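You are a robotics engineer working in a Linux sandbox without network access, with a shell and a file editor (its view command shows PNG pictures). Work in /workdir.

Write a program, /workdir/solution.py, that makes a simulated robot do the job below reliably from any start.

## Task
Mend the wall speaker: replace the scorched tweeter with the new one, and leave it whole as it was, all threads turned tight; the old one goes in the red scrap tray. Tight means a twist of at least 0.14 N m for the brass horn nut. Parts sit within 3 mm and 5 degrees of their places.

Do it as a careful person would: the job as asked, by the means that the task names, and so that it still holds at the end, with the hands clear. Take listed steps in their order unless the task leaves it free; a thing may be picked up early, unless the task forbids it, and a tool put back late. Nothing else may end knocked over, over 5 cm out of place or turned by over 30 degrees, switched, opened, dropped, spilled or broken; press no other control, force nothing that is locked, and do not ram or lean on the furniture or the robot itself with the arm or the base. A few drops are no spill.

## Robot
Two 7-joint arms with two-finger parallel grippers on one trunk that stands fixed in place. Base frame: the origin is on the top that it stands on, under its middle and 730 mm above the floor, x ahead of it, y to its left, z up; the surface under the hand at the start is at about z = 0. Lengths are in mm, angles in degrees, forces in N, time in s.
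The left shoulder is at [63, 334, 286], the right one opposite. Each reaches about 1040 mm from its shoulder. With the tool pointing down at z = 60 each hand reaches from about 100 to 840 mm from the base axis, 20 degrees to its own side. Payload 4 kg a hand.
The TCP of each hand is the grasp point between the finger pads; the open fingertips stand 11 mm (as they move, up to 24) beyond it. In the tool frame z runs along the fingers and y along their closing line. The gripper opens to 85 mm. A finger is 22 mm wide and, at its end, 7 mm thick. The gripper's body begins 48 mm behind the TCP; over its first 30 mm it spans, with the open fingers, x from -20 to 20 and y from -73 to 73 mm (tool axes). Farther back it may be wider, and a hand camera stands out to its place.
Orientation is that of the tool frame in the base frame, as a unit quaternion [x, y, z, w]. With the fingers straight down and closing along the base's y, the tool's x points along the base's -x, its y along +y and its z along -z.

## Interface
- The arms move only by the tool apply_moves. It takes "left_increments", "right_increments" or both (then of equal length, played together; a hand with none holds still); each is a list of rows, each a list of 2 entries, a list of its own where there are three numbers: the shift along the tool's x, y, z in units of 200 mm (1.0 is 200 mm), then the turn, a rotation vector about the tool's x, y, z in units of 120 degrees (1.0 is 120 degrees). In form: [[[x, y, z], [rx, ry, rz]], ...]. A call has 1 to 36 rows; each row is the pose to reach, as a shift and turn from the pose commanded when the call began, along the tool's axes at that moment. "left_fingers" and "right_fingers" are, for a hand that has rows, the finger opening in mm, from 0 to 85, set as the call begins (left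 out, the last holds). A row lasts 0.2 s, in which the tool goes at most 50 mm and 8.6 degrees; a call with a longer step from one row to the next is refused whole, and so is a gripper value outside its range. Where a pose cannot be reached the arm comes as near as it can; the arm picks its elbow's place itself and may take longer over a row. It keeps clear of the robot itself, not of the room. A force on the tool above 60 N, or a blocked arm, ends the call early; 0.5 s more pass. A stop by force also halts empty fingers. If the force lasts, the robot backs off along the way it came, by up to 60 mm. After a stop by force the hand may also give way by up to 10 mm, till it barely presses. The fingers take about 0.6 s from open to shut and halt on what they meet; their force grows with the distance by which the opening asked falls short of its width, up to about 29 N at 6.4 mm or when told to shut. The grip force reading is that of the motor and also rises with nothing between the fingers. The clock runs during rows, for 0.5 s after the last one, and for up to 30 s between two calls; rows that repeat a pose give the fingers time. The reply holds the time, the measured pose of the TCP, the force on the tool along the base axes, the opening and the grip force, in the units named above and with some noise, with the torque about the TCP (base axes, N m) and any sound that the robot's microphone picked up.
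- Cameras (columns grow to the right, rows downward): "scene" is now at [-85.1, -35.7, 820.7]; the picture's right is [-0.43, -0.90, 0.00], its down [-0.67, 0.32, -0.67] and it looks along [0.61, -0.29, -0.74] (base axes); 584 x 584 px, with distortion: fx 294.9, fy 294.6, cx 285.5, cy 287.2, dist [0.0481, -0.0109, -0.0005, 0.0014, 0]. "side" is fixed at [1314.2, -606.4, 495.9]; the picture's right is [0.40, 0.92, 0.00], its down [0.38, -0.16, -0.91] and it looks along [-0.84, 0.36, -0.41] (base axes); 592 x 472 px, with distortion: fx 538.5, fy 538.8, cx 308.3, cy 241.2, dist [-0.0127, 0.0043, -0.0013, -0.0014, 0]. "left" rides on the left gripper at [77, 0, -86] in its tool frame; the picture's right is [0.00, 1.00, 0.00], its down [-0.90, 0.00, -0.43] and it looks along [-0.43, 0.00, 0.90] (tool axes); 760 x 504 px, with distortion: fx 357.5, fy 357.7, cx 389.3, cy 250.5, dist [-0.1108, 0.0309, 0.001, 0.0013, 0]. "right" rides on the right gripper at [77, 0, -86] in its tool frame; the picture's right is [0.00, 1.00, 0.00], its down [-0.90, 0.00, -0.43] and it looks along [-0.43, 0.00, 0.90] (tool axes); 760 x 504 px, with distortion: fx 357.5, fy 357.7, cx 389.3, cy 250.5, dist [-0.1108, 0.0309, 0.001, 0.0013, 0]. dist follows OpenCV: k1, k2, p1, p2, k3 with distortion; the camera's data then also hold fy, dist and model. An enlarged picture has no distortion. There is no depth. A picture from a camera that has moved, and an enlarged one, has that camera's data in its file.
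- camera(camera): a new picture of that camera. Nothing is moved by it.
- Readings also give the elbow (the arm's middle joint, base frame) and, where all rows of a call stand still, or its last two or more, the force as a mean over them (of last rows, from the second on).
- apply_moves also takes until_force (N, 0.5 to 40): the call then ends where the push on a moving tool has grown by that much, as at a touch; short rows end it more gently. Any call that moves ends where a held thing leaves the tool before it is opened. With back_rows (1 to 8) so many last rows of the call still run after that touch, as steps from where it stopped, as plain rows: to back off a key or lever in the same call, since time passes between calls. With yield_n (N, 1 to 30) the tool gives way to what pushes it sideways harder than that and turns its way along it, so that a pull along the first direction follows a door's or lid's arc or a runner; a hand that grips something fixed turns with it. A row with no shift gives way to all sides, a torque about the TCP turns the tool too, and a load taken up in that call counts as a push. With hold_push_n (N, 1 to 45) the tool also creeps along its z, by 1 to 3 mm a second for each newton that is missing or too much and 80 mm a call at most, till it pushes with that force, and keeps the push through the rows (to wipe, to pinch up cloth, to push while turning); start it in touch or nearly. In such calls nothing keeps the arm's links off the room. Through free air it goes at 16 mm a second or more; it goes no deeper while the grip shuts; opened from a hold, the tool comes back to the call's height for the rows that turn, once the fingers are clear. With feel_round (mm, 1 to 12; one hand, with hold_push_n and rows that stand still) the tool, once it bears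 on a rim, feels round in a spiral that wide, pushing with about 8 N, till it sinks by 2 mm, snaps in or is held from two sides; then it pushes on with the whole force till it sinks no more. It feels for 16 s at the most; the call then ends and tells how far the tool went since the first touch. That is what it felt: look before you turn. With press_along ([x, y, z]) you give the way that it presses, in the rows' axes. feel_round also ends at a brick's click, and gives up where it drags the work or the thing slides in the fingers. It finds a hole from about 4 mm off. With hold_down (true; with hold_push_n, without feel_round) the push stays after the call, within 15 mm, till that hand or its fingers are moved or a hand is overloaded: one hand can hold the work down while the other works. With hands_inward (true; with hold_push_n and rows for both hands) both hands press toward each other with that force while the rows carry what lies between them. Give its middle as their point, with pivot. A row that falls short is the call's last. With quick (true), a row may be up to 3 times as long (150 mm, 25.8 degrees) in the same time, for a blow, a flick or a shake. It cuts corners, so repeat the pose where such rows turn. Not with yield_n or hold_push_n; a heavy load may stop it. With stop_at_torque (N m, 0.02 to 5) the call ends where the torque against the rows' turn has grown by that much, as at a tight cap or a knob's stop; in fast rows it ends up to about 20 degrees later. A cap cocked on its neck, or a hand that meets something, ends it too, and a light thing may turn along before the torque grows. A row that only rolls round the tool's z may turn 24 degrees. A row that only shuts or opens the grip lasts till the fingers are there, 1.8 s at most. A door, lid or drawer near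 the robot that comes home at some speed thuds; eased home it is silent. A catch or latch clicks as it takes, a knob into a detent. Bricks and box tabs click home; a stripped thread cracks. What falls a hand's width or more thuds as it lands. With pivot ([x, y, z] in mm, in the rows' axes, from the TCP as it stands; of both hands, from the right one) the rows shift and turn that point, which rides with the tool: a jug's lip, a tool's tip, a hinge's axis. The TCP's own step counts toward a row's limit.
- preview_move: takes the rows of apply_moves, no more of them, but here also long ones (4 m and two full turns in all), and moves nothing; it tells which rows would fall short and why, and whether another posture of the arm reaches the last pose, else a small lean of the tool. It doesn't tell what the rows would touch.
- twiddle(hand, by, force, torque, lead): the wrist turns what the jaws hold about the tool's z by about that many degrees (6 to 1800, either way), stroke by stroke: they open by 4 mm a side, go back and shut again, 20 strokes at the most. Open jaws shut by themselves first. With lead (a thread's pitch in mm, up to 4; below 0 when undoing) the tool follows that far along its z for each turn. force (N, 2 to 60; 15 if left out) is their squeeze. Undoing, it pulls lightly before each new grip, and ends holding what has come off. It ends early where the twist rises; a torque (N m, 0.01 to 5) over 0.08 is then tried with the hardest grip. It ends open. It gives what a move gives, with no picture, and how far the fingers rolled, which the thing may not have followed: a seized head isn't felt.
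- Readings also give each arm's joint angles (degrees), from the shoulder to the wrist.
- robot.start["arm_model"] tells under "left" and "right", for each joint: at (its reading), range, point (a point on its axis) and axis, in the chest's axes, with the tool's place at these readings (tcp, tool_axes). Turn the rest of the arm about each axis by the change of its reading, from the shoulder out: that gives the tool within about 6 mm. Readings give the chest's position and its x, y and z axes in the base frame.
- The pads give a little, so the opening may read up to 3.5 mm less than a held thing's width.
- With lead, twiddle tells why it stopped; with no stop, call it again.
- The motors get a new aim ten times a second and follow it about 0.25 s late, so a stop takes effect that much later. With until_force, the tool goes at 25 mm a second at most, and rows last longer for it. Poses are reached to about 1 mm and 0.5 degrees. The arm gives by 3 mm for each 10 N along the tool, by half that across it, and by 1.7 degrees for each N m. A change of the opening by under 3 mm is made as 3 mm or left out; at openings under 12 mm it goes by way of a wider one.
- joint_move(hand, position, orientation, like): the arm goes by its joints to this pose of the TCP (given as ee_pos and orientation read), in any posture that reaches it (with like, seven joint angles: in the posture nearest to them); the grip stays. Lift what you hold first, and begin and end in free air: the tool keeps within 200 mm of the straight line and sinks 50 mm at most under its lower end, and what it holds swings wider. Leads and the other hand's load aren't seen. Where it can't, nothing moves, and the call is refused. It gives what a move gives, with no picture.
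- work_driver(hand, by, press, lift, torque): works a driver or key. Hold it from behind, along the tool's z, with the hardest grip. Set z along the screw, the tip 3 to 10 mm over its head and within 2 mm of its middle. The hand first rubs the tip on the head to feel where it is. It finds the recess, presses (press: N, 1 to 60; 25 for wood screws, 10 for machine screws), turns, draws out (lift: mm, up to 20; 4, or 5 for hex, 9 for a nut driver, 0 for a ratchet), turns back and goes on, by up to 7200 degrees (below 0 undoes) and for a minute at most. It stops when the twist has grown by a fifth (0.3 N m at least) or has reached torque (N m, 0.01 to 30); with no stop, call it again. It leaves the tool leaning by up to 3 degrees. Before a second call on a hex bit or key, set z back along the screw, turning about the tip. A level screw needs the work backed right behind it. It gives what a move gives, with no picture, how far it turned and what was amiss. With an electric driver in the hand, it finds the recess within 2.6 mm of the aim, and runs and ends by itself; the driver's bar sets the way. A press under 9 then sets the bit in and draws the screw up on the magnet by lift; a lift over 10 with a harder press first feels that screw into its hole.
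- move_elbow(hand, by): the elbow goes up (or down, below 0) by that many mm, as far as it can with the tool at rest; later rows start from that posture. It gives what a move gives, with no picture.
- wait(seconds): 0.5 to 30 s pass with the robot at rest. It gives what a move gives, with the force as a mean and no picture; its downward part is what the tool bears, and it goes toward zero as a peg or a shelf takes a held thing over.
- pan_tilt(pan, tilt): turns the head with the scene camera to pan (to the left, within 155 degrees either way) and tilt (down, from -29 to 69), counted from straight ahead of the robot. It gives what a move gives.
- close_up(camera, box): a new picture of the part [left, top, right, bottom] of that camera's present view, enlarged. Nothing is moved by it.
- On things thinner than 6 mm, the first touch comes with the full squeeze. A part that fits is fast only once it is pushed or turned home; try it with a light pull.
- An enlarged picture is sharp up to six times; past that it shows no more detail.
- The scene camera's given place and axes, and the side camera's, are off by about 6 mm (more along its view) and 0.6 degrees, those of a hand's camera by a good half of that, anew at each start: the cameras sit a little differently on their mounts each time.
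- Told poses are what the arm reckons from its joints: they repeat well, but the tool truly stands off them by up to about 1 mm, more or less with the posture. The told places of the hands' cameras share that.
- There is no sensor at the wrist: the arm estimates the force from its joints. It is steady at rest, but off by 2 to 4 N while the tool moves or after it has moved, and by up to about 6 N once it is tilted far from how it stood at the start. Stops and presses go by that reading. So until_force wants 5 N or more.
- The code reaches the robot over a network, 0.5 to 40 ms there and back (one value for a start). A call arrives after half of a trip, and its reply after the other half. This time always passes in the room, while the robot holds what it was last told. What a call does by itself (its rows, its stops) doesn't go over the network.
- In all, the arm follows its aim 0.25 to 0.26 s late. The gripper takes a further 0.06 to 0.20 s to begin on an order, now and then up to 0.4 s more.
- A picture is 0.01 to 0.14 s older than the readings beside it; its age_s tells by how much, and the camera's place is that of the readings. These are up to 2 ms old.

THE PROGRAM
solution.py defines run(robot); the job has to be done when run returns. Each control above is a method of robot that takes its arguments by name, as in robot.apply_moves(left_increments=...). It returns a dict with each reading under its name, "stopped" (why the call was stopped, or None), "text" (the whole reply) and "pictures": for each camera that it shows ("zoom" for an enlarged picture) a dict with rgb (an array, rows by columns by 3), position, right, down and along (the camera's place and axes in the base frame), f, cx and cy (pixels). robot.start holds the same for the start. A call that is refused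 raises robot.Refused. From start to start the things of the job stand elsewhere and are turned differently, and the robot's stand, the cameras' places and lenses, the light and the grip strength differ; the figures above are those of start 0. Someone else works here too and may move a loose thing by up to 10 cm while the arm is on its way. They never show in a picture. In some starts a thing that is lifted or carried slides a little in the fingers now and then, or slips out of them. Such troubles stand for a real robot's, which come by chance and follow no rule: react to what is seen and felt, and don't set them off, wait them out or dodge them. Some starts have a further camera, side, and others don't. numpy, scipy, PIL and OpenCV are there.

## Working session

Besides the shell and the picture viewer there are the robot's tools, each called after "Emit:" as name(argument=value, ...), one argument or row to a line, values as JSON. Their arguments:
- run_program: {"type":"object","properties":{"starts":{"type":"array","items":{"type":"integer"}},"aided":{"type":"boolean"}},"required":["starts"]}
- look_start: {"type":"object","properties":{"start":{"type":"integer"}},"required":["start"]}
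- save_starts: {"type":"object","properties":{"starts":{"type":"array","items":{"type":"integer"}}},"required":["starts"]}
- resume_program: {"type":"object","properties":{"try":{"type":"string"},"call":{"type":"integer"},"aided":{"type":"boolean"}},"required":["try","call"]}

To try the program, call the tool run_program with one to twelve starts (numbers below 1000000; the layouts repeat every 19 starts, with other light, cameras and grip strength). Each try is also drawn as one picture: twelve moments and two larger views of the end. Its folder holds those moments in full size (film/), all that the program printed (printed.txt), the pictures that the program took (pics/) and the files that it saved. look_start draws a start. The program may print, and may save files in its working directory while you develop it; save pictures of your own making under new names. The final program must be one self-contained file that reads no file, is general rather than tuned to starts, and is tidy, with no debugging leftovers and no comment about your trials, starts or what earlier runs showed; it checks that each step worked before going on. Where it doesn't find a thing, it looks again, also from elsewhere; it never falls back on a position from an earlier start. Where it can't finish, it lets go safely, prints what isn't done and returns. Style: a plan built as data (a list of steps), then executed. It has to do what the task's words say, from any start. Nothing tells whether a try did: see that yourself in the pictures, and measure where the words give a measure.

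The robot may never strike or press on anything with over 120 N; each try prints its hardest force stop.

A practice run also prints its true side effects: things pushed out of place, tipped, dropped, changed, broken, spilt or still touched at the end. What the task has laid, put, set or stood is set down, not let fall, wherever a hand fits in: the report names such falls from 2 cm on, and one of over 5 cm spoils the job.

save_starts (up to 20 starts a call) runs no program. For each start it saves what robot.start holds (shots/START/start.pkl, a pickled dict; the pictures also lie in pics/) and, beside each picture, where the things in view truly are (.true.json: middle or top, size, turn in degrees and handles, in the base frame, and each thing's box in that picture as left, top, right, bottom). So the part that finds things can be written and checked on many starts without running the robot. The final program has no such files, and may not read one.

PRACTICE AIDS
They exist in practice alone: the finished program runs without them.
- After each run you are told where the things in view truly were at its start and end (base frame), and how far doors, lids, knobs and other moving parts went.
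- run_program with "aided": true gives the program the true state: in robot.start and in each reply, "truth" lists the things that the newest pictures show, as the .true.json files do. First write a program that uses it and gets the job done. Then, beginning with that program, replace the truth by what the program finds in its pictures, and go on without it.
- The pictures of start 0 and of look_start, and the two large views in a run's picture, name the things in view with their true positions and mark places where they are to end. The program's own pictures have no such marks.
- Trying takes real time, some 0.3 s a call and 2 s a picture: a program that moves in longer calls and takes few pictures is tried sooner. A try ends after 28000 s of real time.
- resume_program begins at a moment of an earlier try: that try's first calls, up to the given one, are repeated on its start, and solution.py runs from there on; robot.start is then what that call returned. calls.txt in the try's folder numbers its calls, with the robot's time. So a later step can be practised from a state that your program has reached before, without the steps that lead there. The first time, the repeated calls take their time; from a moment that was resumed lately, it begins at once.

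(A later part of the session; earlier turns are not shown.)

```bash
cd /workdir; wc -l src/*; cat src/d_job.py
```

```text
  374 src/a_model.py
  363 src/b_vision.py
  167 src/c_arm.py
  761 src/d_job.py
 1665 total
# ------------------------------------------------------------------------------------------ job

THREAD_PITCH = 1.0
THREAD_LENGTH = 6.5
TWIST = 0.25
# Room under a carried part, in case it slides in the fingers.
SLACK = 10
# Where to aim beside the measured place when a part does not go in at once.
OFFSETS = [(0, 0), (0, 0)] + [(r * math.cos(a), r * math.sin(a))
                              for r, a0 in ((1.2, 0), (2.2, np.pi / 4))
                              for a in a0 + np.pi / 2 * np.array([1, 3, 0, 2])]
# Places in the speaker's frame from which the hand camera covers the bench.
OUTLOOKS = [(x, y, 0) for y in (-70, 60) for x in (180, -50, -260)]

# `hold` is the tool's pose in the part's frame, `opening` that of the fingers as they come.
Grasp = namedtuple("Grasp", "pinch hold opening")


def fits_round(shape, grasp):
    """Whether the hand stays clear of the shape till its pads meet it."""
    hands = (hand_shape(opening).points for opening in (grasp.opening, grasp.pinch.width + 4))
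    return all(Body(shape, np.eye(4)).distance(carried(grasp.hold, hand)).min() > 0.5 for hand in hands)


class Job:
    """What is known of the bench, and the steps of the repair."""

    def __init__(self, robot, middle):
        self.middle = middle
        hands = ("right", "left") if middle[1] < 0 else ("left", "right")
        self.arm, self.idle_arm = (Arm(robot, hand) for hand in hands)
        self.speaker, self.tray, self.mat = Body(SPEAKER), Body(TRAY), None
        self.parts = {name: Body(part.shape) for name, part in PARTS.items()}
        self.fitted = set(PARTS) - {"new tweeter"}
        self.held = self.pinch = self.grip = self.grip_as_seen = self.offsets = None

    # What is where

    @property
    def yaw(self):
        """The tool's heading at the speaker: across it, the way that suits the wrist."""
        bearing = self.arm.bearing(self.speaker.pose[:3, 3])
        return bearing + wrapped(heading(self.speaker.pose[:3, 1]) - bearing, 180)

    def seat(self, name):
        return pose(carried(self.speaker.pose, PARTS[name].seat), (0, 0, self.yaw + 90))

    def over_seat(self, name, within):
        """Whether a part is in its seat or on its way in, this near to the seat's axis."""
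        error = (self.parts[name].pose - self.seat(name))[:3, 3]
        return norm(error[:2]) < within and -5 < error[2] < PARTS[name].entry + within

    def move_speaker(self, place):
        self.speaker.pose = place
        for name in self.fitted:
            self.parts[name].pose = self.seat(name)

    def bodies(self, *without):
        """All that has a known place, but for these bodies."""
        if self.held:
            self.parts[self.held].pose = self.arm.pose @ self.grip
        return [body for body in (self.speaker, self.tray, *self.parts.values())
                if body.pose is not None and body not in without]

    def backdrop(self, body):
        return self.bodies(body) + (self.mat.clutter if self.mat else [])

    def gaps(self, points, *without):
        """How far each point stays from all that stands on the bench but these bodies."""
        things = self.bodies(*without) + [self.mat] * bool(self.mat)
        return np.min([np.full(len(points), np.inf)] + [thing.distance(points) for thing in things], axis=0)

    def room_for_hand(self, tool, opening, body):
        """How clear the hand stays as it comes to a body at this pose or leaves it."""
        way = [tool @ shift(z=-back) for back in (0, 25, 50, 110)] + [shift(z=40) @ tool]
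        if not all(map(self.arm.reaches, way)):
            return -np.inf
        hand = hand_shape(opening).points
        room = self.gaps(carried(tool, hand), body).min()
        if room > 0:
            room = min(room, self.gaps(np.vstack([carried(step, hand) for step in way[1:]]), body).min())
        return room

    def room_to_close(self, tool, grasp, body):
        """Whether the shutting fingers meet nothing but this body."""
        openings = range(round(grasp.pinch.width), grasp.opening, 6)
        return all(self.gaps(carried(tool, hand_shape(opening).points), body).min() > 0 for opening in openings)

    # Moving about

    def travel(self, goal, opening=None):
        """Go up, across and down to a pose, no higher than hand and load need to stay clear.
        Wide turns and those that would swing the elbow out are made by the joints, higher up."""
        arm, load = self.arm, self.parts.get(self.held)
        points, overhang = hand_shape(max(arm.opening, opening or 0)).points, 0
        if load:
            cargo = carried(self.grip, load.shape.points)
            overhang = round(norm(cargo, axis=1).max())
            points = np.vstack([points, cargo, cargo - SLACK * arm.aim[2, :3]])

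        def clear(start, end):
            count = 3 + int(norm((end - start)[:3, 3]) / 12 + norm(turn_of(inv(start) @ end)) / 8)
            clouds = (carried(between(start, end, share), points) for share in np.linspace(0, 1, count))
            return all(cloud[:, 2].min() > MAT_LEVEL and self.gaps(cloud, load).min() > 10 for cloud in clouds)

        turn = norm(turn_of(inv(arm.aim) @ goal))
        askew = abs(arm.sway(goal) - arm.sway(arm.aim)) > 38
        by_joints = askew or (turn > 100 if load else turn > 70 or abs(arm.read("joint angles")[2]) > 35)
        for level in range(210 + overhang if by_joints else 0 if load else 120, 420, 10):
            start, end = arm.lifted(arm.aim, level), arm.lifted(goal, level)
            if clear(start, end):
                break
        stride = 20 if load else 35
        if start[2, 3] > arm.aim[2, 3]:
            arm.go(start, stride=stride, rest=1)
        if by_joints:
            arm.swing(end)
        elif end[2, 3] > goal[2, 3]:
            arm.go(end, stride=stride, rest=1)
        arm.go(goal, stride=stride, rest=2, opening=opening)

    def look_down_on(self, point, back, at=None):
        """A picture of a place from this far, with the tool as upright as the reach allows."""
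        bearing = self.arm.bearing(point)
        yaw = bearing if self.speaker.pose is None else self.yaw
        hand, load = hand_shape(85).points, self.parts.get(self.held)
        for more, tilt in product((0, 60, 120), (0, *range(5, 61, 5), -15, -30)):
            view = aimed(point, bearing if tilt else yaw, tilt, back + more)
            if self.arm.reaches(view) and self.gaps(carried(view, hand), load).min() > 20:
                self.travel(view, None if load else 85)
                break
        return self.arm.look(at)

    def look_from_both_sides(self, point, back, at=None):
        aside = 70 * spin(z=self.yaw)[:3, 1]
        return [self.look_down_on(point + side * aside, back, at) for side in SIDES]

    # Seeing things

    def see_speaker(self, shot):
        """Measure the speaker anew; tells how far it was from where it was thought to be."""
        before = self.speaker.pose
        found = fit([shot], self.speaker, self.bodies(self.speaker), ON_MAT)
        if not sure(found, SPEAKER) or found.support < 0.75:
            found = self.find_speaker(shot)
            if not found:
                raise Trouble("the speaker is not in sight")
            found = fit([shot], Body(SPEAKER, shift(z=MAT_LEVEL - found.pose[2, 3]) @ found.pose),
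                        [], ON_MAT)
        self.move_speaker(found.pose)
        return norm((found.pose - before)[:3, 3])

    def find_speaker(self, shot):
        fits = []
        for guess in candidates(shot, SPEAKER, MAT_LEVEL, []):
            stack = [Body(PARTS[name].shape, guess @ shift(*PARTS[name].seat)) for name in self.fitted]
            fits.append(fit([shot], Body(SPEAKER, guess), stack, (30, 30, 15, 0, 0, 15)))
        return best_of(found for found in fits if sure(found, SPEAKER) and found.support > 0.8)

    def see_again(self, body, shot):
        """Measure a loose body anew, and tell how far it is seen to have moved. If it is gone from
        its place, look for it standing elsewhere in the picture, and failing that forget its place."""
        before, others = body.middle, self.bodies(body)
        if find_edges(shot, body, others, 1).telling.sum() < 1.5 * body.shape.telltale:
            return 0
        found = fit([shot], body, others, ON_MAT)
        if sure(found, body.shape):
            body.pose = found.pose
            return norm(body.middle - before)
        if not body.upright and oddness(shot, body.shape, self.backdrop(body))(body.points).mean() > 0.3:
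            return 0
        body.lose()
        self.find_standing(body, [shot])
        return np.inf

    def find_standing(self, body, shots):
        """Look for a body upright on the mat, in one picture after another."""
        others = self.bodies(body)
        for shot in shots:
            fits = [fit([shot], Body(body.shape, guess), others, ON_MAT)
                    for guess in candidates(shot, body.shape, MAT_LEVEL, others)]
            found = best_of(found for found in fits if sure(found, body.shape))
            if found:
                body.pose = found.pose
                return True
        return False

    def look_about_for(self, body, name):
        views = (self.look_down_on(place, 320) for place in carried(self.speaker.pose, OUTLOOKS))
        if not self.find_standing(body, views):
            raise Trouble(f"the {name} is not to be seen")

    def search(self, name):
        """Find a part that may lie anywhere and any way up, beginning where it last was."""
        body = self.parts[name]
        shape, others = body.shape, self.backdrop(body)
        known = [part for part in self.parts.values() if part in others]

        def possible(found):
            """Whether it rests on something, and does not fill the place of another part."""
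            points = carried(found.pose, shape.points)
            if any((part.distance(points) < 2.5).mean() > 0.75 for part in known):
                return False
            above = points[:, 2] - MAT_LEVEL * (self.mat.inside(points) > 0)
            sunk = (above < -4) & (abs(self.mat.inside(points)) > 10)
            return not sunk.any() and min(above.min(), self.gaps(points, body).min()) < 12

        def likeliest(fits):
            return best_of(found for found in fits if found.support > 0.35 and possible(found))

        def leads(shots, place):
            """What may be the part: the clear sightings first, then the doubtful ones."""
            seated = [fit(shots, Body(shape, self.seat(name) @ shift(z=height)), others, ANY_WAY)
                      for height in (0, PARTS[name].entry)]
            doubtful = []
            for fits in chain([seated], sightings(shots, shape, others, self.mat.open_ground(place, 260))):
                found = likeliest(fits)
                if found and sure(found, shape):
                    yield found
                elif found and fits is not seated:
                    doubtful.append(found)
            yield from sorted(doubtful, key=lambda found: -found.seen * found.support)

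        for place in (body.last * (1, 1, 0), *carried(self.speaker.pose, OUTLOOKS)):
            for lead in leads(self.look_from_both_sides(place, 250), place):
                glimpse = Body(shape, lead.pose)
                close = self.look_from_both_sides(glimpse.middle, 110 + shape.radius, glimpse.points)
                ground = self.mat.open_ground(glimpse.middle, shape.radius + 20)
                found = likeliest([*next(sightings(close, shape, others, ground), []),
                                   fit(close, glimpse, others, ANY_WAY)])
                if found and sure(found, shape):
                    return self.settle_at(name, found.pose, close)
        raise Trouble(f"the {name} is not to be seen")

    def settle_at(self, name, place, shots):
        """Note where a part was found; exactly so if that is its seat or upright on the mat."""
        body = self.parts[name]
        body.pose = place @ RING.rests[3] if body.shape is RING and place[2, 2] < 0 else place
        if body.is_at(self.seat(name), 2.5, 4):
            self.fitted.add(name)
            body.pose = self.seat(name)
        elif body.upright and abs(body.pose[2, 3] - MAT_LEVEL) < 3:
            body.pose = pose((*body.middle[:2], MAT_LEVEL), (0, 0, heading(body.pose[:3, 0])))
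            body.pose = fit(shots, body, self.backdrop(body), ON_MAT).pose

    def fit_in_fingers(self, shot, grip):
        """The held part's pose in the tool frame, or None; it may have slid and swung."""
        body = self.parts[self.held]
        others, pivot, fits = self.backdrop(body), shift(z=10), []
        for swing, slide in product((0, 12, -12, 30, -30), (0, 7, 14)):
            guess = Body(body.shape, shift(z=-slide) @ shot.tool @ pivot @ spin(y=swing) @ inv(pivot) @ grip)
            found = fit([shot], guess, others, IN_FINGERS, (14, 9, 5, 3, 2, 2), shot.tool)
            if sure(found, body.shape) and guess.is_at(found.pose, 12, 15):
                fits.append(found)
                if found.support > 0.8 or swing == slide == 0 and guess.is_at(found.pose, 1, 4):
                    break
        return inv(shot.tool) @ best_of(fits).pose if fits else None

    def offsets_in_fingers(self, shot):
        body = self.parts[self.held]
        return edge_offsets(shot, Body(body.shape, shot.tool @ self.grip_as_seen), self.backdrop(body))

    def check_grip(self):
        """See whether the held part has slid in the fingers, and allow for it. False if it has,
        and cannot be made out."""
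        shot = self.arm.look(carried(self.arm.pose @ self.grip, self.parts[self.held].shape.points))
        unmoved = abs(self.offsets_in_fingers(shot) - self.offsets) < 0.7
        if unmoved.sum() <= 0.3 * np.isfinite(self.offsets).sum():
            seen = self.fit_in_fingers(shot, self.grip_as_seen)
            if seen is None:
                return False
            self.grip, self.grip_as_seen = self.grip @ inv(self.grip_as_seen) @ seen, seen
            self.offsets = self.offsets_in_fingers(shot)
        return True

    # Taking and putting

    def plain_grasp(self, body):
        """The upright tool round a standing body, as near its heading at the speaker as may be."""
        turn = wrapped(heading(body.pose[:3, 0]) - 90 - self.yaw, 180) if body.shape.period else 0
        return aimed(carried(body.pose, (0, 0, body.shape.grip)), self.yaw + turn)

    def ways_to_grasp(self, body, liked):
        """The ways to take a loose body, cheapest first: the cost, the body's pose among its like
        ones, and the grasp. Cheap ones let the body be put down upright, or at least on its side
        (scrap any way up), with the tool little tilted and near the heading `liked`."""
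        shape, level = body.shape, body.points[:, 2].min() + 1.5
        tolls = (0, 0, 0, 0) if shape is PARTS["old tweeter"].shape else (0, 25, 25, 50)
< truncated lines 295-424 >
...  tilt all the way, the part is set on its edge a little short of its rest."""
        body = self.parts[name]
        for rest, short in product(body.shape.rests, (0, 12)):
            poised = body.shape.grounded(rest @ inv(self.grip) @ spin(y=-short) @ self.grip)
            tool = poised @ inv(self.grip)
            if not handy(tool) or lowest_tip(tool, self.pinch.width) < -4 or short and tool[2, 0] < 0.4:
                continue
            sequels = [next((place @ grasp.hold, grasp.opening)
                            for _, place, grasp in self.ways_to_grasp(Body(body.shape, rest), yaw)
                            if fits_round(body.shape, grasp))
                       for yaw in heading(tool[:3, 0]) + np.array([45, 225])]
            for wanted, gently in ((sequels, True), (sequels, False), ([], False)):
                spot = self.spot_for(body, rest, poised, wanted, gently)
                if spot is not None:
                    return spot
        raise Trouble(f"there is no room for the {name}")

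    def spot_for(self, body, rest, poised, sequels, gently):
        """Where to put the held body in this rest: a big one far out and a small one close by,
        well inside the mat, with room for the hand now and when it comes again, and out of the
        hand's way to the other parts. `gently` rules out wide turns and leaning to the side."""
        shape, upright = body.shape, rest is body.shape.rests[0]
        column, now = shape.column(rest), poised @ inv(self.grip)
        hands = [Body(hand_shape(round(other.shape.width + 14)), self.plain_grasp(other))
                 for other in self.bodies(body, self.speaker, self.tray)]

        def rooms(base):
            space = carried(base, column)
            yield self.mat.inside(space).min()
            yield self.gaps(space, body).min()
            yield min(hand.distance(carried(base @ rest, shape.points)).min() for hand in hands)
            if upright and sequels:
                yield self.room_for_hand(self.plain_grasp(Body(shape, base)), round(shape.width + 14), body)
            yield self.room_for_hand(base @ now, round(self.pinch.width + 14), body)
            if sequels and not upright:
                yield max(self.room_for_hand(base @ tool, opening, body) for tool, opening in sequels)

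        usual = upright and shape.period and self.pinch is shape.pinches[0] and self.lean() < 20
        turns = [turn for turn in ((0,) if usual else sorted(range(-180, 180, 30), key=abs))
                 if not gently or norm(turn_of(inv(self.arm.pose) @ spin(z=self.yaw + 90 + turn) @ now)) < 95]
        places = level_grid(self.speaker.pose[:3, 3], 400, 7 if upright else 20, MAT_LEVEL).reshape(-1, 3)
        places = places[norm((places - self.arm.shoulder)[:, :2], axis=1) < self.arm.reach]
        places = places[self.mat.inside(places) > (40 if upright else 60)]
        places = places[self.gaps(places, body) > min(shape.width / 2 + 10, 29)]
        places = places[np.argsort(norm(places - body.pose[:3, 3], axis=1))]
        places, enough = (places[::-1], 8) if shape.radius > 50 else (places, 14)
        best, most = None, 2
        for place in places:
            for turn in turns:
                base, room, passed = pose(place, (0, 0, self.yaw + 90 + turn)), enough, 0
                if gently and abs(self.arm.sway(base @ now)) > 20:
                    continue
                for passed, gap in enumerate(rooms(base)):
                    room = min(room, gap)
                    if room <= most:
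                        break
                else:
                    best, most = base @ poised, room
                if most == enough:
                    return best
                if upright and not shape.period and passed < 4:
                    break
        return best

    def let_go(self):
        """Open the fingers if they press on something, and draw the hand back."""
        arm = self.arm
        self.bodies()
        self.held, arm.load = None, 0
        if arm.read("gripper_force") > 3:
            arm.fingers(arm.opening + 14)
        arm.go(arm.aim @ shift(z=-30), stride=8)
        arm.go(arm.aim @ shift(z=-45), rest=2)

    def put(self, spot):
        """Set the held part down at a pose, and look how it has come to lie."""
        arm, name = self.arm, self.held
        body = self.parts[name]
        self.travel(shift(z=SLACK + 12) @ spot @ inv(self.grip))
        if self.check_grip():
            arm.go(shift(z=SLACK + 5) @ spot @ inv(self.grip), stride=10)
        if not arm.feel_to(shift(z=-15) @ spot @ inv(self.grip)):
            raise Trouble(f"the {name} meets nothing to rest on")
        self.let_go()
        body.pose = spot
        if not body.upright or self.see_again(body, arm.look()) > 15:
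            body.lose()
            self.search(name)

    def insert(self, name, depth_left):
        """Lower the held part into its seat, till it is at most this far above it."""
        arm, entry = self.arm, PARTS[name].entry

        def tool(height, offset):
            return self.seat(name) @ shift(*offset, height) @ inv(self.grip)

        def gap():
            return (arm.pose @ self.grip - self.seat(name))[2, 3]

        self.travel(tool(entry + SLACK + 12, (0, 0)))
        for offset in OFFSETS:
            self.see_speaker(arm.look())
            if not self.check_grip() or self.lean() > 12:
                raise Trouble(f"the {name} has turned in the fingers")
            arm.centre(tool(entry + 5, offset))
            arm.feel_to(tool(-4, offset))
            if gap() > depth_left + 3:
                self.check_grip()
            if gap() < depth_left + 3:
                return
            arm.go(shift(z=entry + 8 - gap()) @ arm.aim, stride=5, rest=2)
        raise Trouble(f"the {name} does not go in")

    def lean(self):
        """How far the held part is from upright when the tool is."""
        return angle_between(self.grip[:3, 2], -UP)

    def check_seated(self, name):
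        """Look whether a part sits in its seat; if in doubt, look from both sides."""
        body = self.parts[name]
        self.fitted.add(name)
        shot = self.arm.look()
        self.see_speaker(shot)
        found = fit([shot], body, self.bodies(body), (3, 0.3, 10, 10, 10, 5), axes=body.pose)
        if not sure(found, body.shape) or not body.is_at(found.pose, 2.5, 5):
            self.forget(name)
            self.search(name)
            if name not in self.fitted:
                raise Trouble(f"the {name} does not sit right")

    def forget(self, name):
        self.fitted.discard(name)
        self.parts[name].lose()

    # The steps

    def clear_the_way(self):
        """Raise the working hand, gently at first, and put the idle one off to its own side."""
        arm, idle = self.arm, self.idle_arm
        arm.move(shift(z=45) @ arm.aim, stride=4, yield_n=3)
        arm.move(shift(z=max(0, 410 - arm.pose[2, 3])) @ arm.pose)
        aside = idle.shoulder * (1, 0.7, 1) + (370, 0, 80)
        idle.move(frame(aside, idle.aim[:3, :3]), until_force=15)

    def survey(self):
        """Find the speaker, learn from it how the camera sits, and chart what stands about."""
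        arm = self.arm
        for body in self.bodies():
            body.lose()
        outward = pose(self.middle, (0, 0, arm.bearing(self.middle)))
        for x, y in ((100, 0), (220, 0), (100, 170), (100, -170), (-80, 0)):
            first = self.look_down_on(carried(outward, (x, y, 0)), 380)
            found = self.find_speaker(first)
            if found:
                break
        else:
            raise Trouble("the speaker is not to be seen")
        self.move_speaker(shift(z=MAT_LEVEL - found.pose[2, 3]) @ found.pose)
        corners = carried(found.pose, [(x, y, 60) for x in (-183, -55, 47) for y in (-72, 72)])
        pixels = first.pixels(corners)
        columns, rows = pixels[first.shows(pixels)].round().astype(int).T
        arm.balance = first.balance * balance_for(first.rgb[rows, columns])

        shots = []
        for x, back, turn in ((-20, 280, 0), (20, 200, 65), (-50, 200, -90), (0, 200, -180), (-20, 200, 0)):
            sense = math.copysign(1, wrapped(self.yaw - arm.bearing(found.pose[:3, 3])))
            self.travel(aimed(carried(self.speaker.pose, (x, 0, 0)), self.yaw + sense * turn, 0, back))
            shots.append(arm.look())
        found = fit(shots, self.speaker, self.bodies(self.speaker), ON_MAT, (20, 14, 8, 5, 3, 2, 2),
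                    mount_freedom=(10, 10, 10, 2, 2, 2))
        if found.support < 0.85:
            raise Trouble("the views of the speaker do not agree")
        arm.mount = first.mount = found.mount
        self.move_speaker(found.pose)

        for body, name in ((self.tray, "scrap tray"), (self.parts["new tweeter"], "new tweeter")):
            if not self.find_standing(body, [*shots, first]):
                self.look_about_for(body, name)
        self.mat = Mat([*shots, first], found.pose[:3, 3], self.bodies())

    def bring_near(self, name):
        """Stand a part where the upright hand can take it, unless it is there already."""
        if self.parts[name].pose is None or angle_between(-self.best_grasp(name).hold[:3, 2], UP) > 1:
            self.stand_up(name)

    def lay_aside(self, name):
        self.take(name)
        self.put(self.free_spot(name))

    def stand_up(self, name):
        """Stand a part on a free spot; one that has fallen over takes several moves."""
        for _ in range(5):
            self.lay_aside(name)
            if self.parts[name].upright:
                return
        raise Trouble(f"the {name} does not come to stand")

    def take_upright(self, name):
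        self.take(name)
        off_centre = abs((self.grip @ self.pinch.frame)[0, 3])
        if self.lean() > 8 or off_centre > 4 or self.pinch is not self.parts[name].shape.pinches[0]:
            self.stand_up(name)
            self.take(name)

    def in_tray(self, name):
        body = self.parts[name]
        if body.pose is None or self.tray.pose is None:
            return False
        local = carried(inv(self.tray.pose), body.points)
        return (abs(local[:, :2]) < TRAY.half[:2]).all() and local[:, 2].min() < TRAY_FLOOR + 4

    def scrap(self, name):
        """Lay a part in the middle of the tray, whichever way up keeps the hand most upright."""
        def spot():
            rest = min(self.parts[name].shape.rests, key=lambda rest: (rest @ inv(self.grip))[2, 2])
            turn = self.yaw - heading((rest @ inv(self.grip))[:3, 0])
            return pose(carried(self.tray.pose, (0, 0, TRAY_FLOOR)), (0, 0, turn)) @ rest

        try:
            self.take(name)
        except Trouble:
            if self.held or not self.in_tray(name):
                raise
            return
        for _ in range(4):
            if self.tray.pose is None:
                self.look_about_for(self.tray, "scrap tray")
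            self.travel(shift(z=130) @ spot() @ inv(self.grip))
            if self.see_again(self.tray, self.arm.look()) < 4:
                self.put(spot())
                break
        if self.held or not self.in_tray(name):
            raise Trouble(f"the {name} is not in the scrap tray")

    def fit_part(self, name):
        self.take_upright(name)
        self.insert(name, 0)
        if name != "guard":
            self.arm.press(7)
        elif not any("snap" in self.arm.press(depth) for depth in (13, 17, 21, 25)):
            raise Trouble("the guard does not snap home")
        self.let_go()
        self.check_seated(name)

    def screw_on(self, name):
        arm = self.arm
        self.take_upright(name)
        self.insert(name, THREAD_LENGTH)
        self.held, arm.load = None, 0
        self.fitted.add(name)
        for _ in range(8):
            stopped = arm.twiddle(720, THREAD_PITCH, torque=TWIST) or ""
            if "torque asked for" in stopped and abs(arm.reply["fingers rolled"]) < 30:
                break
            height = max(arm.pose[2, 3] - self.seat(name)[2, 3] - 1.5, NUT.grip)
            arm.go(aimed(carried(self.seat(name), (0, 0, height)), heading(arm.pose[:3, 0])), rest=2)
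        else:
            raise Trouble(f"the {name} does not get tight")
        arm.go(arm.aim @ shift(z=-30), stride=8)
        self.travel(aimed(self.seat(name)[:3, 3], self.yaw, 0, NUT.grip + 45))
        self.check_seated(name)

    def withdraw(self):
        self.travel(aimed(self.speaker.pose[:3, 3], self.yaw, 0, 280), 85)

    # When a step has gone wrong

    def still_holds(self):
        self.arm.load = 0
        self.arm.call("wait", seconds=1)
        self.bodies()
        return self.held and self.arm.opening > 4

    def recover(self, name=None):
        """Empty the hand, so that a step can begin again, and take nothing about its part for
        granted."""
        if self.still_holds() and not self.over_seat(self.held, 4):
            self.arm.load = self.arm.opening
            self.put(self.free_spot(self.held))
        elif name:
            self.let_go()
            self.forget(name)
            self.see_speaker(self.look_down_on(self.speaker.pose[:3, 3], 280))

    def give_up(self):
        """Set down what the hand holds, right where it is, and take the hand away."""
        if self.still_holds():
            self.arm.feel_to(shift(z=-self.arm.aim[2, 3]) @ self.arm.aim)
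        self.let_go()
        self.arm.move(shift(z=max(0, 280 - self.arm.aim[2, 3])) @ self.arm.aim)


PLAN = [
    (Job.clear_the_way,),
    (Job.survey,),
    (Job.bring_near, "new tweeter"),
    (Job.lay_aside, "guard"),
    (Job.lay_aside, "first nut"),
    (Job.lay_aside, "second nut"),
    (Job.lay_aside, "horn plate"),
    (Job.lay_aside, "spacer ring"),
    (Job.scrap, "old tweeter"),
    (Job.fit_part, "new tweeter"),
    (Job.fit_part, "spacer ring"),
    (Job.fit_part, "horn plate"),
    (Job.screw_on, "first nut"),
    (Job.screw_on, "second nut"),
    (Job.fit_part, "guard"),
    (Job.withdraw,),
]
ATTEMPTS = 5


def describe(step):
    return " ".join([step[0].__name__.replace("_", " "), *step[1:]])


def carry_out(job, step, robot):
    """Try a step till it has worked; tells whether it has."""
    action, *names = step
    for attempt in range(ATTEMPTS):
        try:
            if attempt:
                job.recover(*names)
            action(job, *names)
            return True
        except (Trouble, robot.Refused) as trouble:
            print(f"{describe(step)}: {trouble}")
    return False


def run(robot):
    middle = find_mat(robot)
    if middle is None:
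        print("Not done: the work mat is not to be seen")
        return
    job = Job(robot, middle)
    for index, step in enumerate(PLAN):
        if not carry_out(job, step, robot):
            print("Not done:", "; ".join(map(describe, PLAN[index:])))
            with suppress(Trouble, robot.Refused):
                job.give_up()
            return
    print("The speaker is mended.")
```

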